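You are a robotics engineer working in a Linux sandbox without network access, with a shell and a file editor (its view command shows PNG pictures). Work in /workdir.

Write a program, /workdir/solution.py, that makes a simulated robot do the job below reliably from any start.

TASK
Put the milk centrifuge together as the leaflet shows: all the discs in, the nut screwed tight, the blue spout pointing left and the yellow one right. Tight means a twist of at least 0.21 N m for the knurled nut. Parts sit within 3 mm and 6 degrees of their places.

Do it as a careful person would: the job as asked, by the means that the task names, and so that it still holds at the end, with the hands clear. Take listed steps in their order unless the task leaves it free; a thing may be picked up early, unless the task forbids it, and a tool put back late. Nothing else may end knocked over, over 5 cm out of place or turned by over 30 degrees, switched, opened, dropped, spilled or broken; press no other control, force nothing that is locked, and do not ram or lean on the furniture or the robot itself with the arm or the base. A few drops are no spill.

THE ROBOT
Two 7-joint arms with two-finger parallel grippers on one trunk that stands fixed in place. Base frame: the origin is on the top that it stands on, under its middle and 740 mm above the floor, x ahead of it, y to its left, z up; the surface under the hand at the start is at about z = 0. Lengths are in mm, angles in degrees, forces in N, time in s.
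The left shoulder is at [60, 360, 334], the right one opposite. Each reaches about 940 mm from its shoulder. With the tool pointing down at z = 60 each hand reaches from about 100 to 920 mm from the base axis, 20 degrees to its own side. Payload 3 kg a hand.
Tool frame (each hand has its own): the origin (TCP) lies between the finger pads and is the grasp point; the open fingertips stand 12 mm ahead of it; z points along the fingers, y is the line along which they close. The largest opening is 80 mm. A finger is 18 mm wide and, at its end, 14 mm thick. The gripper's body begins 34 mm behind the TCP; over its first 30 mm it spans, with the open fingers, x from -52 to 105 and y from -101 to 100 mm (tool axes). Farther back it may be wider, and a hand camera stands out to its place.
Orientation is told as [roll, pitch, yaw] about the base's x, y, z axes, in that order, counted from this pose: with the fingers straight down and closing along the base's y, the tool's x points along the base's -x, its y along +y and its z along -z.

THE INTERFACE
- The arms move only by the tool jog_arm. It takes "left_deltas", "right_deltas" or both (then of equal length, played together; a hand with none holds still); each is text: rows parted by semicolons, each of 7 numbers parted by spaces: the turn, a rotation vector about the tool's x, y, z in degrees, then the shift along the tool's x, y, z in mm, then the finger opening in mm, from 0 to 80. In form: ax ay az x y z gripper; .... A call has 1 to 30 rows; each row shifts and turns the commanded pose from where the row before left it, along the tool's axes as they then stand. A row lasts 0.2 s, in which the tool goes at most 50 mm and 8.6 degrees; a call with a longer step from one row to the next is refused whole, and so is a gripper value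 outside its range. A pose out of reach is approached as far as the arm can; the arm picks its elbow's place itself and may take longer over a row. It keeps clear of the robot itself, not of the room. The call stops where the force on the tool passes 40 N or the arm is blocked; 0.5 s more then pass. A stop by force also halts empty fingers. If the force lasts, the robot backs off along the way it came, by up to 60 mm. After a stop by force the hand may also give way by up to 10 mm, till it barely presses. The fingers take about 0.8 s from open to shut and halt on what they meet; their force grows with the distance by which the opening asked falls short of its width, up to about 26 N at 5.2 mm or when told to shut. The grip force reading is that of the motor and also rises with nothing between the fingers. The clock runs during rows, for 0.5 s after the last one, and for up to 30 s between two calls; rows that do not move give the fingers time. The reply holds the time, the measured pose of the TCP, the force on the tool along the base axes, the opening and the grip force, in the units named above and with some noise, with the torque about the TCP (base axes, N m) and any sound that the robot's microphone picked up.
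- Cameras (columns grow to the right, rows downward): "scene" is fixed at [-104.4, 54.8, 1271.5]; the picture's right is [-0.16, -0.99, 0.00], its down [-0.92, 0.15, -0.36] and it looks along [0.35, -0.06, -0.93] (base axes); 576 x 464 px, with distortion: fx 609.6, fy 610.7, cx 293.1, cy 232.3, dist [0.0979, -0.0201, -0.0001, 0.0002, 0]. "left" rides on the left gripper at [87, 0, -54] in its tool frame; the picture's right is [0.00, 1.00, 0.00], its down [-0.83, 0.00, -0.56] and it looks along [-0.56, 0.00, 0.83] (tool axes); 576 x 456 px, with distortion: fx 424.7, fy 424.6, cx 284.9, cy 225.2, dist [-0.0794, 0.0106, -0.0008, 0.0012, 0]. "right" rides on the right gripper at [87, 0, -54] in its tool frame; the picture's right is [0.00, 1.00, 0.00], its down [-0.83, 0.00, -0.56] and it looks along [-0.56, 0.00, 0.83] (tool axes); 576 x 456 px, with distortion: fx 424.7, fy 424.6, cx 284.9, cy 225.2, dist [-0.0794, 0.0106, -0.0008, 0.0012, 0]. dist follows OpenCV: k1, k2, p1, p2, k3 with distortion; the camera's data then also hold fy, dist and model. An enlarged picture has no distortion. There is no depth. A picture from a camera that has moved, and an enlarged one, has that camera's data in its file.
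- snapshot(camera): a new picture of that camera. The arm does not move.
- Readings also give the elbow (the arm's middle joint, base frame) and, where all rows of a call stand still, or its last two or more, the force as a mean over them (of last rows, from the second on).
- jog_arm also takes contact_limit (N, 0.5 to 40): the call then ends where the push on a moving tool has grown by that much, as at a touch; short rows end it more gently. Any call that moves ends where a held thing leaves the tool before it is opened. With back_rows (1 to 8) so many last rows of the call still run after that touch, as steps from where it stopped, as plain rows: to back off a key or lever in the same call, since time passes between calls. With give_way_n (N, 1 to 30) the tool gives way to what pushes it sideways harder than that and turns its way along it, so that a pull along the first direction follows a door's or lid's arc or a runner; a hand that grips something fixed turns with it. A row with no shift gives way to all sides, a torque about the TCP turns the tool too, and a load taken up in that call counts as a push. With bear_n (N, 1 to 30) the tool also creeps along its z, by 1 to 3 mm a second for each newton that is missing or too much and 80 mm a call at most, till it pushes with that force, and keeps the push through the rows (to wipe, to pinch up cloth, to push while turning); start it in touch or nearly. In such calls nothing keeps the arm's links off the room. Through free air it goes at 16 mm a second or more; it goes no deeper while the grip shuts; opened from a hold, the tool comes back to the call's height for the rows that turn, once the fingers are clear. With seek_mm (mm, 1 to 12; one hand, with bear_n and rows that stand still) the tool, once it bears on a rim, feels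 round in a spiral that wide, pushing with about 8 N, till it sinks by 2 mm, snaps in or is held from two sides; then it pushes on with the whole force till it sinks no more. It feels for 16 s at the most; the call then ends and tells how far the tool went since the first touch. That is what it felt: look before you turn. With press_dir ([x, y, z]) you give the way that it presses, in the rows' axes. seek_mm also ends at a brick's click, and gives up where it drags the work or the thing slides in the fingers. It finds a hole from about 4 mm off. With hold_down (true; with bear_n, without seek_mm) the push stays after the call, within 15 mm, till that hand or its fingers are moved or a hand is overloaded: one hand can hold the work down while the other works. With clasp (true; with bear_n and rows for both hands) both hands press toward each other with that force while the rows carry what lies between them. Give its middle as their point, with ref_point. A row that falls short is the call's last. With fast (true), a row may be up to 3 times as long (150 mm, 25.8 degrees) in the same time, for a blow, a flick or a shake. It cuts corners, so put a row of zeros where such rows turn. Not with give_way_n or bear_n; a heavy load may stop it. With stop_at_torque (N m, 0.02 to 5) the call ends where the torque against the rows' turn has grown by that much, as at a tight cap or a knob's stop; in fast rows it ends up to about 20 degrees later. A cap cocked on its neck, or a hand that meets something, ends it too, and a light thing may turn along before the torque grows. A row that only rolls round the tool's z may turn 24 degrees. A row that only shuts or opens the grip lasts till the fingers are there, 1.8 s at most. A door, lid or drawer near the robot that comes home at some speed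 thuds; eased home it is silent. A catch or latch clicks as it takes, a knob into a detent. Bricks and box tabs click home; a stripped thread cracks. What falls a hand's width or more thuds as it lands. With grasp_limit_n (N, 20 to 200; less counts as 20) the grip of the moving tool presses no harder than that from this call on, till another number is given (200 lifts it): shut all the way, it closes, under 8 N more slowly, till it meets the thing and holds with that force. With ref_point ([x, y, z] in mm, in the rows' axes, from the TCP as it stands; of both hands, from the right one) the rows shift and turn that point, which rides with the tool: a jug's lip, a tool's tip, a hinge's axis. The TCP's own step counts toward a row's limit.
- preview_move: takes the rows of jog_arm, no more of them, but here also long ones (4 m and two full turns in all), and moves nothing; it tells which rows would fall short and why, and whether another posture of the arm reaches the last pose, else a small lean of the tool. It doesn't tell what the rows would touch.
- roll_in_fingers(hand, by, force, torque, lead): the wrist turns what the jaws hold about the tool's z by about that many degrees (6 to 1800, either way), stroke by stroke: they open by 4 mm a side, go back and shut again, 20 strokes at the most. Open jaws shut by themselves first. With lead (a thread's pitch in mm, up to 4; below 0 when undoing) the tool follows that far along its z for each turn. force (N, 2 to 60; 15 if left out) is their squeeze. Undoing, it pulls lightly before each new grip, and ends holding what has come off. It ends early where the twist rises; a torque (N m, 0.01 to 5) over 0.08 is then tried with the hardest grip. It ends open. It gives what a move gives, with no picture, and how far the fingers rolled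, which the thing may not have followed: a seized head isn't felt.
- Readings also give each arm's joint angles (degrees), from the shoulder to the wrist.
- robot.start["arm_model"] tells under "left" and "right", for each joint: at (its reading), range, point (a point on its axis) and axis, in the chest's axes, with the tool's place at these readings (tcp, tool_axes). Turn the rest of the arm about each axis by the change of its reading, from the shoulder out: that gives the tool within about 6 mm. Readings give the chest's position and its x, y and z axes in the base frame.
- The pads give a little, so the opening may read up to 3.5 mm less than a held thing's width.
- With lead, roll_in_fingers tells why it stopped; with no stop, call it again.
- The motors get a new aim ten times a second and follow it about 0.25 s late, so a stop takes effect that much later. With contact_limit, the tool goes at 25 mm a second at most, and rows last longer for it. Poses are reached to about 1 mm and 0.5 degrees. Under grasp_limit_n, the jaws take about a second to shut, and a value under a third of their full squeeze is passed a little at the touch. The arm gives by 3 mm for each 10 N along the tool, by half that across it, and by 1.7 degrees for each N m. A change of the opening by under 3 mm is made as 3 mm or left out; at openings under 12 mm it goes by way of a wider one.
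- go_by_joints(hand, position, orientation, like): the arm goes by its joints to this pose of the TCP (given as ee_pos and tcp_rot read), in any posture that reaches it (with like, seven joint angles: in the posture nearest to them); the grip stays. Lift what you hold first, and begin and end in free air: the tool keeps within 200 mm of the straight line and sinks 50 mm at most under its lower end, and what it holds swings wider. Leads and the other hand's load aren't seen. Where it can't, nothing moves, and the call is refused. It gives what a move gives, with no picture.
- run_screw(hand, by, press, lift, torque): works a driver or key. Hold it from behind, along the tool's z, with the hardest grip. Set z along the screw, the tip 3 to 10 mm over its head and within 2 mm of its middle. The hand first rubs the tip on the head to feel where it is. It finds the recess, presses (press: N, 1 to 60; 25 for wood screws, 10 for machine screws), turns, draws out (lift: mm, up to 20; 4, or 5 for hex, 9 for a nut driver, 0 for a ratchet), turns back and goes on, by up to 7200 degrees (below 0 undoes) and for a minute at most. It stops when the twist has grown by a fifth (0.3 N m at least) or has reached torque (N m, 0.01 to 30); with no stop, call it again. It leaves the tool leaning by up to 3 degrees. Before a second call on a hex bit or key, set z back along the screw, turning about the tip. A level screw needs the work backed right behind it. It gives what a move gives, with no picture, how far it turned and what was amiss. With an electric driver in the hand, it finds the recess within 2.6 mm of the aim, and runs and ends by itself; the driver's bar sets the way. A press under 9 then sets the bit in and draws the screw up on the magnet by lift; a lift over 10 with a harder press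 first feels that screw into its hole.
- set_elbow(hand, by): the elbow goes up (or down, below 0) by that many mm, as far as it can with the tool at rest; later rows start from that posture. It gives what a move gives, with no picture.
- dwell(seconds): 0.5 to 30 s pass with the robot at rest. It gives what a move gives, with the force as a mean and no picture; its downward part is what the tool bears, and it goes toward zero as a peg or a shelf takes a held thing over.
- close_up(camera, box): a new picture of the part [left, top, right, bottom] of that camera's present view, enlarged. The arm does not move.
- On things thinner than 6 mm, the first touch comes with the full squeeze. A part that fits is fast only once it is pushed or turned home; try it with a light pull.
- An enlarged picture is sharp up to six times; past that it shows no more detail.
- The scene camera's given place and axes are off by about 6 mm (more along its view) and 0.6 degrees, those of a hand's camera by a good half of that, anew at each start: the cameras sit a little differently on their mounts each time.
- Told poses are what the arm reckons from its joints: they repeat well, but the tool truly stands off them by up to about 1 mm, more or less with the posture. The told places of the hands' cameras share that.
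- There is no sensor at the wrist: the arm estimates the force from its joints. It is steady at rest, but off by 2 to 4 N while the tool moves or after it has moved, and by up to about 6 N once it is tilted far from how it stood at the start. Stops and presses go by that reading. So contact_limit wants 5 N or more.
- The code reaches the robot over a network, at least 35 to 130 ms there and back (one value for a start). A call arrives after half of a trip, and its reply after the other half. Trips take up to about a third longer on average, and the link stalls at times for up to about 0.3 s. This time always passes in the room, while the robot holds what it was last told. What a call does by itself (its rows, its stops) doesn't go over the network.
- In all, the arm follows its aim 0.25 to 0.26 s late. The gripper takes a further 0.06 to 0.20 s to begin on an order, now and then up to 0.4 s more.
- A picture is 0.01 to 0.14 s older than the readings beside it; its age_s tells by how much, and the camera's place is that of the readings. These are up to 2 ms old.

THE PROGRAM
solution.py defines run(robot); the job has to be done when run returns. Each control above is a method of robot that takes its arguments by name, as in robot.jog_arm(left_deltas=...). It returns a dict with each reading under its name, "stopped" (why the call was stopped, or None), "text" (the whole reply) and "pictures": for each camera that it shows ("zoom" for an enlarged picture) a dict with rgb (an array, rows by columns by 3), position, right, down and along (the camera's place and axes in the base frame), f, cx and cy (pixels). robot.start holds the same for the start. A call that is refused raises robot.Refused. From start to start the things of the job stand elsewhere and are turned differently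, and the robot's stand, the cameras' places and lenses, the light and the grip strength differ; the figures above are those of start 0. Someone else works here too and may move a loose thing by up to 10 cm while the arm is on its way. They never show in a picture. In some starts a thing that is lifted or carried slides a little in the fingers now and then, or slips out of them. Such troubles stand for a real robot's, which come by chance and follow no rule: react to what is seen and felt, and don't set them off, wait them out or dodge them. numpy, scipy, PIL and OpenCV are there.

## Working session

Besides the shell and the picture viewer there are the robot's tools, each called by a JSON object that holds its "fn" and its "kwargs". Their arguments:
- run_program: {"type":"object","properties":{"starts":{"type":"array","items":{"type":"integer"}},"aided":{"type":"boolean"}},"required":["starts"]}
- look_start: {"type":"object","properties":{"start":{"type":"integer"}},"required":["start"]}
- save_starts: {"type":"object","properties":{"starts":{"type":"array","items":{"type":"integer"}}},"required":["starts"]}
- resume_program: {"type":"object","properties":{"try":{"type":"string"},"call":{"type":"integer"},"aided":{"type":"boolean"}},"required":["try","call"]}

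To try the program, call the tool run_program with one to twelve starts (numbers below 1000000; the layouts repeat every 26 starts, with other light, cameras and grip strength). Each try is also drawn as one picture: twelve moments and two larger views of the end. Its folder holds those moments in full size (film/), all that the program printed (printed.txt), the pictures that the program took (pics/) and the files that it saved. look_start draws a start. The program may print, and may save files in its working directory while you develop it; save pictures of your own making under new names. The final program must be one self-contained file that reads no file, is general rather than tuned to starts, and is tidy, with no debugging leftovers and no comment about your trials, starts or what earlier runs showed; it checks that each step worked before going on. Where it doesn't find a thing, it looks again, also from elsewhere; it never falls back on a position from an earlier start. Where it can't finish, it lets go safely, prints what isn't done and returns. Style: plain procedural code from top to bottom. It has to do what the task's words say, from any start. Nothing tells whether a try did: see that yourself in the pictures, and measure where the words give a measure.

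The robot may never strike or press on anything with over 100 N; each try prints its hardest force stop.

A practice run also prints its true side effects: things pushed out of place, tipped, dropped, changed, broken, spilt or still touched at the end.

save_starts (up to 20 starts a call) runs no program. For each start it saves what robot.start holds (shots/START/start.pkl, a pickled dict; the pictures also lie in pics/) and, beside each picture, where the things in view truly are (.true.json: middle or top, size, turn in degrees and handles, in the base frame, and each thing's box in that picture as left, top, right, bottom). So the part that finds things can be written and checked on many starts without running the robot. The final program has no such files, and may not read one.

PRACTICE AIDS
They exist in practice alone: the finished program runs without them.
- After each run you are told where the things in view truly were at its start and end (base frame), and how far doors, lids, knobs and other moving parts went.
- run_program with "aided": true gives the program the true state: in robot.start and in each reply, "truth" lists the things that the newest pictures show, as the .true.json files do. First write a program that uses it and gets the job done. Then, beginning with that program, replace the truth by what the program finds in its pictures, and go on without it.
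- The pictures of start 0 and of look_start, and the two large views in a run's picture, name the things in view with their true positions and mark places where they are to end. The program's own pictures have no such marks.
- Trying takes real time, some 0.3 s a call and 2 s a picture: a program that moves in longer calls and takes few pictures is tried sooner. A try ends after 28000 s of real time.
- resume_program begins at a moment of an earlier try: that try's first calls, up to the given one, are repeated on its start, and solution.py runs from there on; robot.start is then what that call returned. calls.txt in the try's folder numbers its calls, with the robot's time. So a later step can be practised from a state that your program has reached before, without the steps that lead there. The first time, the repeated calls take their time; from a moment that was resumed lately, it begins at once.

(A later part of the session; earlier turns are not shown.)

```bash
cd /workdir; cat src/h_pick.py
```

```text
# ---------------------------------------------------------------- keeping track of the loose parts

def missing():
    """The names of the parts whose whereabouts are not known."""
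    names = list(ORDER)
    for thing in now.stack[1:] + now.loose + ([now.held] if now.held else []):
        names.remove(thing.name)
    return names


def forget(thing):
    now.loose = [other for other in now.loose if other is not thing]


def lose(thing, why):
    """Notes that a thing is not where it was taken to be."""
    forget(thing)
    now.mistaken.append(thing)
    now.hints = [thing.pose[:2, 3]]
    raise Setback(why)


def look_at(place, distance, slant=0):
    """A list with a view of the place by either hand; it is empty if neither gets there."""
    hand = 'left' if place[1] > 0 else 'right'
    view = look_down(hand, place, distance, slant) or look_down(OTHER[hand], place, distance, slant)
    return [view] if view else []


def search(hints):
    """Looks for the missing parts, first where the hints say and then all over the table.

    What shows from above must also show from the side, which tells as well which way up it lies.
    """
    y, stances = now.machine[1, 3], [rests, landings, tumbles]
    around = [hint + 130 * heading(angle)[:2] for hint in hints for angle in (0, 90, 180, 270)]
    all_over = [(ahead, y + aside) for aside in (-480, -240, 0, 240, 480) for ahead in (250, 520)]
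    for place in [*hints, *around, *all_over]:
        if not missing():
            return
        views = look_at(place, 430)
        for thing in find(views, 3 * missing(), stances):
            if thing.name in missing() and could_be(thing):
                middle = middle_of(thing)
                closer = look_at(middle, 230 + 2 * PARTS[thing.name].radius, 30) or look_at(middle, 400, 25)
                found = find(views + closer, [thing.name], stances, middle)
                note('search', np.array(place), missing(), len(closer), [(t.name, t.pose[:3, 3], round(tilt_of(t.pose)), round(float(t.score), 2)) for t in [thing] + found])
                now.loose += found
    now.mistaken = []


def review(hand, thing):
    """Makes sure that a thing and its neighbours still are where they were; says whether they are."""
    view = look_down(hand, thing.pose[:2, 3], 430)
    moved = []
    for other in now.loose if view else ():
        if apart(other.pose, thing.pose) < 170 + PARTS[other.name].radius and showing([view], other.name, other.pose):
            seen = examine([view], other.name, other.pose)
            note('   review', other.name, seen.support, apart(seen.pose, other.pose))
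            if seen.support < 0.2 or apart(seen.pose, other.pose) > 6:
                note('moved?', other.name, other.pose[:3, 3], seen.pose[:3, 3], seen.support)
                moved.append(other)
    for other in moved:
        forget(other)
    if moved:
        search([other.pose[:2, 3] for other in moved])
    for other in moved:
        again = [new for new in now.loose if new.name == other.name and length((new.pose - other.pose)[:3, 3]) < 5]
        if not again:
            return False
        forget(again[0])
        now.loose.append(other)
    return True


def measure(view, thing, spread):
    """Measures a loose thing anew from close by."""
    part = PARTS[thing.name]
    swivel, rise, lean = 3 * bool(part.bars or lying(thing.pose)), 1, 1.5 * (thing.name != 'tap')
    if not at_rest(thing.name, thing.pose):
        rise, lean = 1.3 * spread, 1.5 * spread
    T, support = locate([view], thing.name, thing.pose, (spread, spread, rise, lean, lean, swivel),
                        pivot=part.height / 2 * Z)
    note('measured', thing.name, T[:3, 3], (T - thing.pose)[:3, 3], 'tilt', tilt_of(T), support)
    for height in (0, ON_PEG):
        if abs(T[2, 3] - height) < 3 and tilt_of(T) < 3.5:
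            level = pose([*T[:2, 3], height], turn(2, yaw_of(T)))
            T, support = locate([view], thing.name, level, (1, 1, 0.2, 0, 0, swivel))
            note('   level', T[:3, 3], support)
    remember(view, thing.name, T)
    if support < 0.22:
        lose(thing, 'the %s is not where it was' % thing.name)
    thing.pose = T


# ---------------------------------------------------------------- planning a grip

# The hand's pitch and its height over the grip, in the order in which they are tried.
APPROACHES = [(0, 65), (20, 65), (42, 65), (0, 25), (32, 45), (-8, 45)]


def seat_of(name):
    """Where the next part of that name belongs."""
    height = HANDLING[name].seat + 3.5 * sum(thing.name == name == 'disc' for thing in now.stack)
    yaw = yaw_of(now.machine) + (-90 if name == 'yellow spout' else 90)
    return pose(now.machine[:3, 3] + height * Z, turn(2, yaw))


def on_peg(name, T):
    return name == 'disc' and T[2, 3] > ON_PEG / 2 and at_rest(name, T)


def clearance(thing):
    """How far above its grip the fingers are clear of a thing."""
    tips = 15 if 'spout' in thing.name else HANDLING[thing.name].tips
    part = PARTS[thing.name]
    return max(part.radius + 10, 25) if lying(thing.pose) else part.height + 5 - tips


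def grips(thing, pitch):
    """The ways to hold a thing with the hand at that pitch.

    Each gives the tool's pose in the thing's frame, the width between the pads, and whether the
    thing can be put into the machine with it.
    """
    name, how = thing.name, HANDLING[thing.name]
    tips = pose(-turn(1, pitch) @ (9 * np.sign(pitch), 0, -FINGER_AHEAD), pointing(0, pitch))
    if lying(thing.pose) and name != 'tap':
        yield from ((hold, span, False) for hold, span in tumbled_grips(thing, pitch) if second_grips(name, hold, span))
        return
    if lying(thing.pose):
        for x, z, yaws, span in ((0, 75, (90, -90), 44), (0, 55, (90, -90), 8), (0, 30, (90, -90), 8),
                                 (14, 75, (0, 180), 14), (-14, 75, (0, 180), 14)):
            for yaw in yaws:
                final = (span, yaw) == (44, -90) and pitch > 40
                yield pose((x, -6, z), turn(0, -90) @ turn(2, yaw)) @ tips, span, final
        return
    final = {'ring': pitch > 40, 'nut': pitch == 0, 'float': pitch == 0, 'blue spout': False}.get(name, True)
    height = how.tips - 2 * on_peg(name, thing.pose)
    for side in (1, -1) if how.out else (1,):
        for yaw in range(0, 360, 90 if name == 'tap' else 15):
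            T = pose(0 * Z, turn(2, yaw)) @ pose((0, side * how.out, height), turn(0, -side * how.lean)) @ tips
            if 'spout' not in name or abs(wrap(yaw + side * 90)) > 35:
                yield T, 44 if name == 'tap' and yaw % 180 else how.width, final
    if 'spout' in name:
        yield pose((84 - 0.3 * pitch, 0, 27), pointing(0, pitch)), 21, pitch > 35 or name == 'yellow spout'
        if pitch == 0:
            yield pose((84, 0, 27), pointing(180)), 21, True


def tumbled_grips(thing, pitch):
    """Grips on a part that has fallen over: across its foot, across its two ends, or on the wall of its foot."""
    part, up = PARTS[thing.name], thing.pose[2, :3]
    outward = heading(np.degrees(np.arctan2(up[1], up[0])) + np.arange(0, 360, 15))
    if part.radius > 40 and up[2] < -0.7:
        bearings = [(46 * out + 6 * Z, side * out, 5.5) for out in outward for side in (1, -1)]
    elif part.radius > 40 or thing.name in ('nut', 'float'):
        bearings = [((part.radius - 6) * outward[0] + part.height / 2 * Z, side * Z, part.height) for side in (1, -1)]
    else:
        widest = part.profile[part.profile[:, 0] == part.radius, 1].mean()
        bearings = [(widest * Z, out, 2 * part.radius) for out in outward]
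    for point, across, span in bearings:
        down = unit(across * (across @ up) - up)
        R = np.column_stack([np.cross(across, down), across, down]) @ turn(1, pitch)
        hold = pose(point - R @ PADS, R)
        if abs(across @ up) < 0.4 and apply(np.linalg.inv(hold), part.skin)[:, 2].min() > -PALM:
            yield hold, span


def second_grips(name, first, first_span):
    """The usual grips that the other hand can take while one holds the part at that pose, best first."""
    taken, options = hand_balls(first, first_span + 10), []
    for pitch in (0, 20, 42):
        for hold, span, _ in grips(Record(name=name, pose=rests(name)[-1]), pitch):
            gap = ball_gaps(*hand_balls(hold, span + HANDLING[name].spare), *taken)
            if gap > 3:
                options.append((min(gap, 25) - 0.15 * pitch, hold, span))
    return [option[1:] for option in sorted(options, key=lambda option: -option[0])]


def lowest(name, grip, seat):
    """The lowest height to which a held part's foot is taken; discs slide down the rest of the way."""
    if name == 'disc':
        return max(127, seat[2, 3] + 12) - np.linalg.inv(grip)[2, 3]
    return seat[2, 3] + {'ring': 1.5, 'nut': 6}.get(name, -2.5)


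def placing(hand, name, grip):
    """The easiest way to bring a held part to its seat: the ease, the posture over it and the seat."""
    options, hover = [], max(posts_of(thing)[:, 3].max() for thing in now.stack) + 30
    for yaw in {'tap': (0, 180), 'blue spout': (0,), 'yellow spout': (0,)}.get(name, range(0, 360, 30)):
        seat = seat_of(name) @ pose(0 * Z, turn(2, yaw))
        heights = hover, lowest(name, grip, seat)
        poses = [raised(seat, height - seat[2, 3]) @ np.linalg.inv(grip) for height in heights]
        if name == 'nut':
            poses += [poses[1] @ pose(0 * Z, turn(2, roll)) for roll in np.linspace(0, STROKE, 6)[1:]]
        options.append((*best_posture(hand, poses, obstacles(now.stack)), seat))
    return max(options, key=lambda option: option[0])


def finger_room(T, opening, posts):
    """The gap between the open fingers at T and what stands round them."""
    balls = finger_balls(opening)
    middles = apply(T, balls[:, :3])
    under = (middles[:, 2] - balls[:, 3]).min() + 3
    return min(room_gap(middles, balls[:, 3], posts), 10 * under if under < 0 else 99)


def pick_plans(thing, posts, final):
    """Ways to pick a thing up, best first; if final, only those with which it can be put in."""
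    plans = []
    for pitch, hover in APPROACHES:
        hover, places = max(hover, clearance(thing) + 5), {}
        for index, (hold, span, fit) in enumerate(grips(thing, pitch)):
            T, grip, opening = thing.pose @ hold, np.linalg.inv(hold), min(span + HANDLING[thing.name].spare, 80)
            room = finger_room(T, opening, posts)
            for hand in HANDS if fit or not final else ():
                ease, q = best_posture(hand, [raised(T, hover), T], posts)
                kind = (hand, index if PARTS[thing.name].bars else round(grip[1, 3]))
                if ease > -np.inf and kind not in places:
                    places[kind] = placing(hand, thing.name, grip)[0] if final else 50
                if ease > -np.inf and places[kind] > -np.inf:
                    ease += 0.5 * places[kind] + 3 * min(places[kind], 0)
                    ease += 2 * min(room, 8) + 10 * min(room, 0) - 0.4 * abs(pitch) - 200 * max(abs(T[2, 1]) - 0.15, 0)
                    plans.append(Record(thing=thing, hand=hand, grip=grip, span=span, opening=opening, posture=q,
                                        ease=ease, hover=hover))
                    note(setattr(plans[-1], 'room', room) or setattr(plans[-1], 'pitch', pitch))
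        if ease_of(plans) > 50:
            break
    return sorted(plans, key=lambda plan: -plan.ease)


def ease_of(plans):
    return max([plan.ease for plan in plans], default=-np.inf)


# ---------------------------------------------------------------- picking up

def empty(hand):
    return width(hand) < 0.5


def in_tool(view, name, guess, spread, covers=()):
    """A held part's pose in the tool's frame, and how well the view bears it out.

    The spread is given level along the pads, across them and downward; it turns about the pads.
    """
    across = view.tool[:3, 1]
    along = unit(np.cross(Z, across))
    axes = np.column_stack([along, across, np.cross(along, across)])
    T, support = locate([view], name, view.tool @ guess, spread, covers, axes, apply(np.linalg.inv(guess), PADS))
    return np.linalg.inv(view.tool) @ T, support


def check_grip(view, covers=(), touched=False):
    """Follows how the held part has slid in the fingers, or has been tipped by a touch."""
    held = now.held
    spread = (0.7, 0.7, 3, 1.5, 4, 2 * bool(PARTS[held.name].bars))
    _, support = in_tool(view, held.name, held.seen, (0.1, 0.1, 0.1, 0.1, 0.1, 0), covers)
    slid, better = in_tool(view, held.name, held.seen, spread, covers)
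    if max(support, better) < 0.75 * held.support:
        guesses = [held.first] + [pose(-slide * view.tool[2, :3]) @ held.seen for slide in (6, 12)]
        if touched:
            guesses += [pose(PADS, turn(1, tip)) @ pose(-PADS) @ held.seen for tip in (-24, -16, -8, 8, 16, 24)]
        fits = [in_tool(view, held.name, guess, spread, covers) for guess in guesses]
        far, best = max(fits, key=lambda fit: fit[1])
        if best > 1.2 * max(support, better) + 0.03:
            slid, better = far, best
    note('in hand', held.name, 'same', support, 'slid', better, (slid - held.seen)[:3, 3], spin_of((slid @ np.linalg.inv(held.seen))[:3, :3]), width(held.hand), 'of', held.support)
    remember(view, held.name, view.tool @ slid)
    if empty(held.hand) or max(support, better) < min(0.17, 0.5 * held.support - 0.03):
        raise Setback('the %s has slipped' % held.name)
    if better > 1.15 * support + 0.02:
        held.grip, held.seen = slid @ np.linalg.inv(held.seen) @ held.grip, slid


def grasp(thing, hand, grip, span):
    """Lowers the open fingers round a thing and shuts them; says whether they hold it."""
    goal = thing.pose @ np.linalg.inv(grip)
    settle(hand, raised(goal, clearance(thing)))
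    lower(hand, goal, 3)
    note('down', (tool(hand) - goal)[:3, 3], now.reading[hand + '_force'])
    if tool(hand)[2, 3] > goal[2, 3] + 4:
        raise Setback('the fingers do not get down to the %s' % thing.name)
    return shut_on(thing, hand, span)


def shut_on(thing, hand, span):
    """Shuts the fingers; if they hold the thing, it is measured in them."""
    name, opening = thing.name, now.opening[hand]
    set_fingers(hand, 0)
    note('shut', width(hand), now.reading[hand + '_grip_force'], now.reading[hand + '_force'])
    if empty(hand) or not span - 5 < width(hand) < span + 2.5:
        set_fingers(hand, opening)
        return False
    view, swivel = look(hand), 1.5 * bool(PARTS[name].bars or lying(thing.pose))
    pivot = (np.linalg.inv(thing.pose) @ view.tool)[:3, 3]
    T, support = locate([view], name, thing.pose, (1, 1, 0.2, 0.2, 0.2, swivel), pivot=pivot)
    grip = np.linalg.inv(view.tool) @ T
    seen, better = in_tool(view, name, grip, (1, 0.7, 1, 1, 1.5, swivel))
    now.held = Record(name=name, hand=hand, span=span, home=T, first=seen, seen=seen, support=better,
                      grip=seen if better > 1.4 * support else grip)
    note('gripped', grip[:3, 3], (T - thing.pose)[:3, 3], support, 'free', (seen - grip)[:3, 3], spin_of((seen @ np.linalg.inv(grip))[:3, :3]), better)
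    remember(view, name, T)
    return True


def approach(plans):
    """Brings a hand over the thing that the plans are for; gives the plan that it follows."""
    thing = plans[0].thing
    if not review(plans[0].hand, thing):
        raise Setback('something has been moved')
    for plan in plans[now.retries % 2::2][:4] or plans:
        with suppress(Setback):
            note('plan', thing.name, plan.hand, plan.posture, 'pitch', plan.pitch, 'span', plan.span, plan.ease, plan.room)
            travel(plan.hand, plan.posture)
            if reaches(plan.hand, thing.pose @ np.linalg.inv(plan.grip)):
                return plan
    raise Setback('no hand gets to the %s' % thing.name)


def pick(plans):
    plan = approach(plans)
    thing, hand = plan.thing, plan.hand
    set_fingers(hand, plan.opening)
    measure(look(hand), thing, 3)
    jog(hand, raised(thing.pose @ np.linalg.inv(plan.grip), clearance(thing)))
    measure(look(hand), thing, 1)
    if not grasp(thing, hand, plan.grip, plan.span):
        lose(thing, 'the fingers have missed the %s' % thing.name)
    forget(thing)
    if on_peg(thing.name, now.held.home):
        now.pegs.append(now.held.home)
    if jog(hand, raised(tool(hand), 22), 4) or jog(hand, raised(tool(hand), plan.hover - 22), 15):
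        raise Setback('the %s does not come up' % thing.name)
    check_grip(look(hand))


def release():
    """Opens the fingers a little and draws the hand up."""
    hand = now.held.hand
    set_fingers(hand, min(now.held.span + (5 if now.held.name == 'float' else 9), 80))
    now.held = None
    jog(hand, raised(tool(hand), 25), 5)
    jog(hand, raised(tool(hand), 40))


def free_places(name, home):
    """Poses at which a part would have room on the table: near its home, then where both hands reach."""
    rest_pose = pose(0 * Z)
    if lying(home):
        rest_pose = pose(-40 * Y) @ LYING if name == 'tap' else laid(name, home[:3, :3])
    reach = max([PARTS[name].radius + 25] + [length(piece.corners).max() for piece in PARTS[name].bars])
    spots = np.array([(x, now.machine[1, 3] + y, 0) for x in range(240, 640, 20) for y in range(-560, 561, 20)])
    posts = np.vstack([obstacles(), ROBOT_POSTS + (0, 0, 50, 0), (*now.machine[:2, 3], 110, 300)])
    room = room_gap(spots[:, None] + 5 * Z, np.array([reach]), posts)
    chosen = []
    for centre, count in ((home[:3, 3], 6), (450 * X, 11)):
        order = np.argsort(0.05 * length(spots - centre) - np.minimum(room, 50))
        for spot in spots[order][room[order] > 0]:
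            if len(chosen) < count and all(length(spot - other) > 70 for other in chosen):
                chosen.append(spot)
    return [[pose(spot, turn(2, yaw)) @ rest_pose for yaw in range(0, 360, 30)] for spot in chosen]


def free_pegs(name, home):
    """The same for a disc on the pegs that have been cleared, nearest first."""
    if name != 'disc' or lying(home):
        return []
    pegs = [T for T in now.pegs if all(apart(T, other.pose) > 55 for other in now.loose)]
    return [[pose([*T[:2, 3], ON_PEG], turn(2, yaw)) for yaw in range(0, 360, 30)]
            for T in sorted(pegs, key=lambda T: apart(T, home))]


def put_down(places):
    """Sets the held part down at a place from which it is easily put in; says whether there is one."""
    held, posts, options = now.held, obstacles(), []
    for poses in places(held.name, held.home):
        tools = [T @ np.linalg.inv(held.grip) for T in poses]
        ways = [(*best_posture(held.hand, [raised(T, 65), T], posts), T) for T in tools]
        ways = sorted((option for option in ways if option[0] > 10),
                      key=lambda option: 0.1 * np.abs(option[1] - joints(held.hand)).sum() - option[0])
        for ease, q, T in ways[:8 if PARTS[held.name].bars else 1]:
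            again = pick_plans(Record(name=held.name, pose=T @ held.grip), posts, True)
            options.append((min(ease + 30, ease_of(again)), q, T))
        if any(option[0] > 65 for option in options):
            break
    if not options:
        return False
    ease, q, T = max(options, key=lambda option: option[0])
    home = T @ held.grip
    note('aside', held.name, home[:3, 3], yaw_of(home), ease, q - joints(held.hand))
    travel(held.hand, q)
    with suppress(Setback):
        check_grip(look(held.hand))
    T = home @ np.linalg.inv(held.grip)
    with suppress(Setback):
        settle(held.hand, raised(T, 14), 1)
    lower(held.hand, raised(T, -3), 7)
    if empty(held.hand):
        raise Setback('the %s has slipped' % held.name)
    home[:2, 3] = (tool(held.hand) @ held.grip)[:2, 3]
    now.loose.append(Record(name=held.name, pose=home))
    release()
    return True


def put_aside():
    if not put_down(free_pegs) and not put_down(free_places):
        raise Setback('there is no room to put the %s down' % now.held.name)


def backed(T, distance):
    return T @ pose(-distance * Z)


def meetings(hold):
    """Ways to show the held part to the other hand for that grip: the ease and the two postures."""
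    held, posts = now.held, obstacles()
    first, taker = np.linalg.inv(held.grip), OTHER[held.hand]
    leftward = unit((backed(first, 200) - backed(hold, 200))[:3, 3]) * (1 if taker == 'right' else -1)
    ahead = unit(np.cross(leftward, (0.3, 0.5, 0.8)))
    for place, angle in product(product((430, 510), (-120, 0, 120), (250, 350)), range(0, 360, 30)):
        T = pose(place, turn(1, angle) @ np.array([ahead, leftward, np.cross(ahead, leftward)]))
        ease, q = best_posture(held.hand, [T @ first, backed(T @ first, 70)], posts, 20)
        if ease > 0 and room_gap(apply(T, PARTS[held.name].skin), 30, posts) > 0:
            other_ease, other_q = best_posture(taker, [backed(T @ hold, 70), T @ hold], posts, 20)
            if other_ease > 0 and robot_gap(taker, *arm_balls(taker, other_q), q) > 3:
                yield min(ease, other_ease) - 0.05 * place[2], q, other_q


def hand_over():
    """Passes a part that was picked up lying to the other hand, which takes it the right way up."""
    held = now.held
    name, giver, taker = held.name, held.hand, OTHER[held.hand]
    options = [(*meeting, hold, span) for hold, span in second_grips(name, np.linalg.inv(held.grip), held.span)[:4]
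               for meeting in meetings(hold)]
    if not options:
        raise Setback('the hands cannot meet to turn the %s over' % name)
    ease, q, other_q, hold, span = max(options, key=lambda option: option[0])
    note('meeting', ease, tool_at(giver, q)[:3, 3], q, other_q, hold[:3, 3])
    travel(giver, q)
    set_fingers(taker, span + HANDLING[name].spare)
    travel(taker, other_q, False)
    thing = Record(name=name, pose=tool(giver) @ held.grip)
    for distance, spread in ((35, 3), (0, 1)):
        view = look(taker)
        T, support = locate([view], name, thing.pose, [spread] * 3 + [2 * spread] * 3, pivot=apply(hold, PADS))
        note('   offered', (T - thing.pose)[:3, 3], spin_of(T[:3, :3] @ thing.pose[:3, :3].T), support)
        remember(view, name, T)
        thing.pose = T
        if empty(giver) or support < 0.2 or jog(taker, backed(T @ hold, distance), 4, contact_limit=9):
            break
    note('   reached', (np.linalg.inv(thing.pose @ hold) @ tool(taker))[:3, 3])
    taken = length((tool(taker) - thing.pose @ hold)[:3, 3]) < 3 and shut_on(thing, taker, span)
    if taken:
        now.held.home = pose([*held.home[:2, 3], 0])
        set_fingers(giver, min(held.span + 14, 80))
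    free = giver if taken else taker
    jog(free, backed(tool(free), 70), 10)
    rest(free)
    if not taken:
        raise Setback('the other hand does not get hold of the %s' % name)


def shift(thing):
    """Moves a thing to a better place on the table, and sets it upright; says whether it could."""
    plans = pick_plans(thing, obstacles([thing]), False)
    if plans:
        pick(plans)
        if lying(thing.pose) and thing.name != 'tap':
            hand_over()
        put_aside()
    return bool(plans)


def covering(thing):
    """The loose things that lean on this one."""
    return [other for other in now.loose if other.pose[2, 3] > thing.pose[2, 3] + 1.5 and tilt_of(other.pose) > 3
            and not lying(other.pose)
            and apart(thing.pose, other.pose) < PARTS[thing.name].radius + PARTS[other.name].radius - 1]


def make_room(name):
    """Moves aside what could hardly be reached once that part is on the machine."""
    posts = np.vstack([obstacles(now.loose), posts_of(Record(name=name, pose=seat_of(name)))])
    for thing in list(now.loose):
        if thing.name != name and apart(thing.pose, now.machine) < 250 and any(thing is other for other in now.loose):
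            later = ease_of(pick_plans(thing, posts, False))
            if later < 30 and ease_of(pick_plans(thing, obstacles([thing]), False)) > later + 20:
                note('make room', thing.name, later)
                shift(thing)


def fetch(name):
    """Picks up a part of that name, after moving away whatever hinders that."""
    for wished_ease in (35, 35, 0, -np.inf):
        if name in missing():
            search(now.hints)
        things = [thing for thing in now.loose if thing.name == name]
        if not things:
            raise Setback('the %s is not to be found' % name)
        things.sort(key=lambda thing: 99 * len(covering(thing)) - thing.pose[2, 3]
                    + 9 * now.retries * now.dice.random())
        thing, plans = things[0], []
        if covering(thing) and shift(covering(thing)[0]):
            continue
        for other in things:
            if ease_of(plans) < 50 and (other is thing or not covering(other)):
                plans = max(plans, pick_plans(other, obstacles([other]), True), key=ease_of)
        thing = plans[0].thing if plans else thing
        if ease_of(plans) < wished_ease:
            if ease_of(pick_plans(thing, obstacles([thing]), False)) > ease_of(plans) + 35 and shift(thing):
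                continue
            neighbours = sorted(now.loose, key=lambda other: apart(other.pose, thing.pose))[1:4]
            helpful = [other for other in neighbours if apart(other.pose, thing.pose) < 200
                       and ease_of(pick_plans(thing, obstacles([thing, other]), False)) > max(ease_of(plans) + 35, 0)]
            if helpful and shift(helpful[0]):
                continue
        if plans:
            return pick(plans)
    raise Setback('no hand gets to the %s' % name)
```

```bash
cd /workdir; cat src/i_place.py src/z_dev.py
```

```text
# ---------------------------------------------------------------- putting in place

def stack_covers():
    return [(PARTS[thing.name], thing.pose) for thing in now.stack[:1] + now.stack[1:][-3:]]


def roll(hand, degrees, step, **options):
    """Rolls the tool about its z; gives why it was stopped, or None."""
    count = int(abs(degrees) / step) + 1
    return play(hand, [[0, 0, degrees / count, 0, 0, 0, now.opening[hand]]] * count, **options)


def turn_nut(hand, free):
    """One stroke, fast for as many degrees as the nut surely runs free.

    Gives how far it went, and whether the nut withstood a tight twist; it is then turned a little more.
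    """
    start = tool(hand)

    def turned():
        return wrap(yaw_of(start) - yaw_of(tool(hand)) - STROKE / 2) + STROKE / 2

    if free > 20:
        jog(hand, raised(start, -1))
        roll(hand, min(free, STROKE), 22, stop_at_torque=2 * TIGHT)
    firm = turned() < STROKE - 40 and bool(roll(hand, STROKE - 15 - turned(), 8, stop_at_torque=TIGHT))
    if firm:
        note('   firm at', turned(), now.reading[hand + '_ft_torque'])
        roll(hand, 15, 4, stop_at_torque=2 * TIGHT)
        note('   then', turned(), now.reading[hand + '_ft_torque'], width(hand))
    return turned(), firm


def start_thread(seat):
    """Turns the held nut onto the spindle until it withstands a light pull."""
    hand = now.held.hand
    for attempt in range(now.retries, now.retries + 3):
        insert(seat, 0.5 * (attempt > 1) * heading(137 * attempt))
        check_grip(look(hand), stack_covers(), True)
        check_nut_level()
        turned, _ = turn_nut(hand, STROKE)
        start = tool(hand)
        play(hand, [[0, 0, 0, 0, 0, -1, 0]] * 5)
        note('pulled', (tool(hand) - start)[2, 3], now.reading[hand + '_force'])
        if tool(hand)[2, 3] < start[2, 3] + 2:
            play(hand, [[0, 0, 0, 0, 0, 1, 0]] * 4)
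            return
        jog(hand, raised(start, 12), 3)
        roll(hand, -turned, 22)
    raise Setback('the nut does not take the thread')


def check_nut_level():
    if tilt_of(DOWN @ now.held.grip[:3, :3]) > 4:
        raise Setback('the nut has tipped in the fingers')


def tighten_nut():
    """Runs the nut down its thread, stroke by stroke, until it is tight.

    The twist's reading is noisy, so two fresh grips in a row must meet the twist at once.
    """
    nut, withstood = now.stack[-1], 0
    hold, span, _ = next(grips(nut, 0))
    ease, q, seat, hand = max([(*placing(hand, 'nut', np.linalg.inv(hold)), hand) for hand in HANDS],
                              key=lambda option: option[0] + 20 * (apart(tool(option[3]), nut.pose) < 150))
    if ease == -np.inf:
        raise Setback('no hand can turn the nut')
    travel(hand, q)
    set_fingers(hand, span + 10)
    reckoned = nut.pose[2, 3] - seat[2, 3]
    for _ in range(22):
        view, guess = look(hand), raised(seat, max(reckoned, 0))
        T, support = locate([view], 'nut', guess, (1, 1, 1.5, 0, 0, 0), stack_covers()[:-1])
        note('nut', T[:3, 3] - seat[:3, 3], support, reckoned)
        remember(view, 'nut', T)
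        seen = max((T if support > 0.15 else guess)[2, 3] - seat[2, 3], 0)
        nut.pose, reckoned = raised(seat, seen), seen if seen > 1.3 else reckoned
        settle(hand, nut.pose @ hold, 0.8)
        set_fingers(hand, 0)
        if abs(width(hand) - span) > 6:
            set_fingers(hand, span + 10)
            lose(now.stack.pop(), 'the nut is not on the spindle')
        turned, firm = turn_nut(hand, (reckoned - 1) * 360 / LEAD)
        set_fingers(hand, span + 10)
        reckoned -= LEAD * turned / 360
        withstood = withstood + 1 if firm and turned < 45 and seen < 2 else 0
        if withstood == 2 or reckoned < -2.5:
            if withstood < 2:
                print('The fingers slip on the seated nut: it is as tight as the hardest grip makes it.')
            nut.pose = seat
            jog(hand, raised(tool(hand), 65), 10)
            return
        roll(hand, -turned, 22)
    raise Setback('the nut does not get tight')


def aim(view, seat):
    """The seat; for the nut, the float and the tap it is moved onto the axis of the part below."""
    held, under = now.held, now.stack[-1]
    covers = [(PARTS[held.name], view.tool @ held.grip)]
    T, support = locate([view], under.name, under.pose, (1, 1, 0.2, 0, 0, 0), covers)
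    note('under', (T - now.machine)[:3, 3], support)
    if held.name in ('nut', 'float', 'tap') and support > 0.2:
        return pose([*T[:2, 3], seat[2, 3]], seat[:3, :3])
    return seat


def insert(seat, miss=0 * Z):
    """Lowers the held part onto its guide by touch; where it catches, it is tried a little aside."""
    held = now.held
    hand, name, how = held.hand, held.name, HANDLING[held.name]

    def at(height):
        return pose(miss) @ raised(seat, height - seat[2, 3]) @ np.linalg.inv(held.grip)

    floor = lowest(name, held.grip, seat)
    top = max(how.entry + 5, floor + 5, 162 if name in ('base', 'hood') else 0)
    home = max(floor, how.entry if name == 'nut' else seat[2, 3])
    for attempt in range(8):
        settle(hand, at(top), 1)
        before, view = tool(hand) @ held.grip, look(hand)
        check_grip(view, stack_covers(), attempt > 0)
        if name == 'nut':
            check_nut_level()
        if attempt == 0:
            seat = aim(view, seat)
        else:
            # A part that has caught is tipped in the fingers, away from the side that it must go to.
            tipped = ((tool(hand) @ held.grip)[:3, 2] - before[:3, 2]) @ tool(hand)[:3, :3] * (1, 4, 0)
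            note('   tipped', np.degrees(tipped))
            if length(tipped) > 0.03 and attempt < 4:
                miss = miss - 1.1 * unit(tool(hand)[:3, :3] @ tipped * (1, 1, 0))
            else:
                miss = 1.5 * heading(137 * attempt)
        settle(hand, at(top), 0.4)
        lower(hand, at(floor), 7 if name == 'nut' else 4)
        T = tool(hand) @ held.grip
        note('lowered', T[:3, 3] - seat[:3, 3], 'home', home - seat[2, 3], now.reading[hand + '_force'])
        beside_hole = name == 'tap' and T[2, 3] < home - 1.5
        if T[2, 3] < home + 3 and not beside_hole:
            return
    raise Setback('the %s does not go in' % name)


def judge(views, name, seat):
    """The pose of a part that was let go over its seat, or None, and whether it sits right."""
    swivel = 3 * bool(PARTS[name].bars)
    T, support = locate(views, name, seat, (2, 2, 3, 2, 2, swivel), stack_covers())
    note('seated', name, (T - seat)[:3, 3], 'tilt', tilt_of(T), 'yaw', wrap(yaw_of(T) - yaw_of(seat)), support)
    remember(views[-1], name, T)
    level, level_support = locate(views, name, seat, (1.5, 1.5, 0.2, 0, 0, swivel), stack_covers())
    note('   level', (level - seat)[:3, 3], level_support)
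    if level_support > (0.5 if name == 'tap' else 0.8) * support:
        T, support = level, level_support
    if support < 0.2:
        return None, False
    askew = abs(wrap(yaw_of(T) - yaw_of(seat))) if 'spout' in name else 0
    return T, apart(T, seat) < 5 and abs(T[2, 3] - seat[2, 3]) < 2.5 and tilt_of(T) < 4 and askew < 3.5


def inspect(hand, name, seat):
    """Judges a part from where the hand is and, if need be, from higher up as well."""
    view = look(hand)
    T, right = judge([view], name, seat)
    if not right:
        jog(hand, raised(tool(hand), 35))
        T, right = judge([view, look(hand)], name, seat)
    return T, right


def look_at_tower(top):
    """Views from all round of the machine and what is on it, up to that height."""
    hand = min(HANDS, key=lambda hand: apart(tool(hand), now.machine))
    set_fingers(hand, 80)
    return look_round(hand, max(top - 150, 0))


def found_in_place(name):
    """Whether a part that was last seen over the machine sits right on it; it is then counted in.

    If it lies askew there, it is counted as a loose thing.
    """
    if name not in missing() or not any(length(hint - now.machine[:2, 3]) < 100 for hint in now.hints):
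        return False
    seat = raised(seat_of(name), 9 if name == 'nut' else 0)
    now.loose.append(Record(name=name, pose=raised(seat, 15)))
    try:
        views = look_at_tower(seat[2, 3] + PARTS[name].height + 15)
    finally:
        now.loose.pop()
    T, right = judge(views, name, seat)
    if T is not None:
        (now.stack if right else now.loose).append(Record(name=name, pose=T))
    return right


def place():
    """Puts the held part in; if it does not sit right, it is taken up and put in again."""
    hand, name = now.held.hand, now.held.name
    ease, q, seat = placing(hand, name, now.held.grip)
    note('place', name, q, ease)
    if ease == -np.inf:
        raise Setback('the %s cannot be put in with this grip' % name)
    travel(hand, q)
    check_grip(look(hand))
    if name == 'nut':
        start_thread(seat)
        now.stack.append(Record(name=name, pose=raised(seat, 8)))
        return release()
    for attempt in range(3):
        held = now.held
        insert(seat)
        release()
        T, right = inspect(hand, name, seat)
        note('RIGHT' if right else 'WRONG')
        if right:
            now.stack.append(Record(name=name, pose=T))
            return
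        now.hints = [seat[:2, 3]]
        if attempt == 2 or T is None or name == 'tap' or T[2, 3] < lowest(name, held.grip, seat) - 1.5:
            break
        if not grasp(Record(name=name, pose=T), hand, held.grip, held.span):
            break
    raise Setback('the %s does not sit right' % name)


def over_tap():
    """Takes a hand over the tap in the tank; gives that hand, the grip and its width."""
    tap, options = now.stack[-1], []
    for hold, span, _ in grips(tap, 0):
        for hand in HANDS:
            ease, q = best_posture(hand, [raised(tap.pose @ hold, 65), tap.pose @ hold], obstacles([tap]))
            options.append((ease + 20 * (apart(tool(hand), tap.pose) < 150), q, hand, hold, span))
    _, q, hand, hold, span = max(options, key=lambda option: option[0])
    travel(hand, q)
    set_fingers(hand, span + 20)
    tap.pose = locate([look(hand)], 'tap', tap.pose, (1.5, 1.5, 0.2, 0, 0, 1), stack_covers()[:-1])[0]
    return hand, np.linalg.inv(hold), span


def press_tap():
    """Pushes the tap home with the shut fingertips, until it is felt to sink no more."""
    hand, grip, _ = over_tap()
    tap, heights = now.stack[-1], []
    on_top = raised(tap.pose @ np.linalg.inv(grip), TAP_HOME - tap.pose[2, 3] + TAP_LENGTH - HANDLING['tap'].tips)
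    set_fingers(hand, 0)
    for _ in range(4):
        settle(hand, raised(on_top, 15))
        jog(hand, raised(on_top, -6), 1.5, contact_limit=6)
        heights.append(tool(hand)[2, 3] - on_top[2, 3])
        note('touch', heights[-1], now.reading[hand + '_force'])
        sunk = len(heights) > 1 and (abs(heights[-1]) < 1 or heights[-2] - heights[-1] < 0.5)
        if not sunk:
            play(hand, still(hand, 6), bear_n=30)
            note('pressed', (tool(hand) - on_top)[:3, 3], now.reading[hand + '_force'], width(hand))
        jog(hand, raised(tool(hand), 50 if sunk else 20))
        if sunk:
            break
    if abs(heights[-1]) > 2.5:
        raise Setback('the tap does not go home')
    tap.pose[2, 3] = TAP_HOME


def centre_tower():
    """The tiers have some play on each other; by the tap, they are drawn onto the machine's axis."""
    tank, tap = now.stack[-2:]
    for attempt in range(3):
        views = look_at_tower(TAP_HOME + TAP_LENGTH)
        T, support = locate(views, 'tank', tank.pose, (1.5, 1.5, 0.5, 0, 0, 0), [(PARTS['tap'], tap.pose)])
        note('tower', len(views), (T - now.machine)[:3, 3], support, [locate([v], 'tank', T, (1.5, 1.5, 0.2, 0, 0, 0), [(PARTS['tap'], tap.pose)])[0][:2, 3] - now.machine[:2, 3] for v in views])
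        if support > 0.2 and apart(T, now.machine) < 1 + 0.5 * attempt:
            return
        if support > 0.2 and attempt < 2:
            hand, grip, span = over_tap()
            if grasp(tap, hand, grip, span):
                tap.pose[:2, 3] += now.machine[:2, 3] - T[:2, 3]
                with suppress(Setback, now.robot.Refused):
                    settle(hand, pose([*(tap.pose - tool(hand) @ now.held.grip)[:2, 3], 0]) @ tool(hand), 0.4)
                release()
    raise Setback('the tank is not seen on the axis of the machine')


# ---------------------------------------------------------------- the whole job

def assemble(name):
    threaded = name == now.stack[-1].name == 'nut'
    if not threaded and not found_in_place(name):
        if name in ('base', 'hood', 'blue spout', 'yellow spout', 'chamber', 'tank'):
            make_room(name)
        fetch(name)
        # On the table only the very fingertips get at a disc's rim; on a peg they take it firmly.
        if not on_peg(name, now.held.home) and put_down(free_pegs):
            fetch(name)
        place()
    if name == 'nut':
        tighten_nut()


def back_off():
    """After a setback: draws the hands up, and puts down what is still held."""
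    for hand in HANDS:
        rise = 50 if tool(hand)[2, 3] < 300 else 0
        if now.held and now.held.hand == hand and apart(tool(hand) @ now.held.grip, now.machine) < 20:
            rise = max(rise, 170 - (tool(hand) @ now.held.grip)[2, 3])
        if rise:
            jog(hand, raised(tool(hand), rise), 8)
    if now.held:
        hand = now.held.hand
        if empty(hand):
            now.held, now.hints = None, [tool(hand)[:2, 3]]
        else:
            put_aside()


def persist(step, *arguments):
    """Does a step, anew after each setback; says whether it came off."""
    for now.retries in range(7):
        try:
            if now.retries:
                back_off()
            step(*arguments)
            return True
        except (Setback, now.robot.Refused) as trouble:
            note('SETBACK', trouble)
            print('Setback: %s.' % trouble)
    return False


def let_go():
    """Sets down what is still held: on a free spot if it can, or else on whatever is below."""
    with suppress(Setback, now.robot.Refused):
        back_off()
    if now.held:
        hand = now.held.hand
        with suppress(now.robot.Refused):
            lower(hand, raised(tool(hand), -(tool(hand) @ now.held.grip)[2, 3]), 5)
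            release()


def begin(robot):
    now.robot, now.reading, now.dice = robot, dict(robot.start), np.random.default_rng(0)
    now.offsets = {hand: np.zeros(3) for hand in HANDS}
    now.limits = np.array(robot.start['arm_model']['right']['range'], float)
    now.mounts = {hand: np.linalg.inv(tool(hand)) @ told_pose(robot.start['pictures'][hand]) for hand in HANDS}
    now.corrections = {hand: np.eye(4) for hand in HANDS}
    now.opening = {hand: 80 for hand in HANDS}
    now.table, now.held, now.retries = {}, None, 0
    now.loose, now.stack, now.pegs, now.hints, now.mistaken = [], [], [], [], []


def do_the_job():
    """Goes through the steps in their order; gives what is left undone."""
    last_steps = ['pressing the tap home', 'centring the tank']
    if not persist(survey):
        return ORDER + last_steps
    for index, name in enumerate(ORDER):
        if not persist(assemble, name):
            return ORDER[index:] + last_steps
    if not persist(press_tap):
        return last_steps
    if not persist(centre_tower):
        return last_steps[1:]
    return []


def run(robot):
    begin(robot)
    undone = do_the_job()
    if undone:
        let_go()
    for hand in HANDS:
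        with suppress(Setback, robot.Refused):
            rest(hand)
    print('Not done: %s.' % ', '.join(undone) if undone else 'The centrifuge is put together.')


# ---------------------------------------------------------------- development only
import pickle, time, os, traceback
np.set_printoptions(precision=1, suppress=True, linewidth=200)
LOG, SAID, VIEWS = [], [], []
NOTES = open('notes.txt', 'w')
CALLS = [0]
T0 = time.time()


def note(*items):
    if not items or items[0] is None: return
    words = ['%d|%.0f|%.0f' % (CALLS[0], now.reading['time'], time.time() - T0), *['%.2f' % v if isinstance(v, (float, np.floating)) else v for v in items]]
    print(*words, file=NOTES, flush=True)
    if items[0] in ('WRONG', 'SOUND') and len(SAID) < 8:
        SAID.append(1)
        print(*words)


SEEN_KEYS = set()


def note_reply(control, arguments, reply):
    if reply['stopped'] and ('contact_limit' not in arguments or 'passed' in reply['stopped']): note('STOPPED', control, reply['stopped'][:110])
    for line in reply['text'].split('\n'):
        key = line.split(':')[0]
        if key not in now.robot.start and not key.startswith('stopped') and 'stops so far' not in key and control != 'snapshot' and not key.startswith(('left', 'right')): note('SOUND', line[:150])


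def remember(view, name, T):
    LOG.append(dict(call=view.call, camera=view.camera, told=view.told, name=name, pose=T, tool=view.tool, eye=eye_of(view), width=width(view.camera),
                    held=now.held and now.held.name, stack=[(t.name, t.pose) for t in now.stack]))


class Counted:
    def __init__(self, robot):
        self.robot, self.start, self.Refused = robot, robot.start, robot.Refused

    def __getattr__(self, name):
        def counted(**kw):
            reply = getattr(self.robot, name)(**kw)
            CALLS[0] += 1
            return reply
        return counted


plain_look = look


def look(hand):
    view = plain_look(hand)
    view.call = CALLS[0]
    VIEWS.append(dict(call=view.call, camera=hand, width=width(hand), joints=joints(hand), place=view.tool[:3, 3]))
    return view


STATES = {}


def checkpoint():
    state = {k: v for k, v in vars(now).items() if k not in ('robot', 'options')}
    state['reading'] = {k: v for k, v in now.reading.items() if k != 'pictures'}
    STATES[CALLS[0]] = pickle.dumps(state)


plain_assemble, plain_run, plain_press = assemble, run, press_tap


def press_tap():
    checkpoint()
    note('===== press')
    plain_press()


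def assemble(name):
    checkpoint()
    if len(now.stack) == 1: print('missing', missing())
    if len(now.stack) > STOP_AFTER:
        raise SystemExit
    note('=====', name)
    plain_assemble(name)


def run(robot):
    try:
        if RESUME:
            now.pegs = []
            vars(now).update(pickle.loads(RESUME[1]))
            CALLS[0] = RESUME[0]
            now.robot = Counted(robot)
            for name in ORDER[len(now.stack) - 1:]:
                if not persist(assemble, name): raise SystemExit
            persist(press_tap) and persist(centre_tower)
            for hand in HANDS:
                rest(hand)
        else:
            plain_run(Counted(robot))
    except SystemExit:
        pass
    except Exception:
        print(traceback.format_exc()[-400:])
        note(traceback.format_exc())
    pickle.dump(dict(log=LOG, states=STATES, views=VIEWS), open('log.pkl', 'wb'))
```

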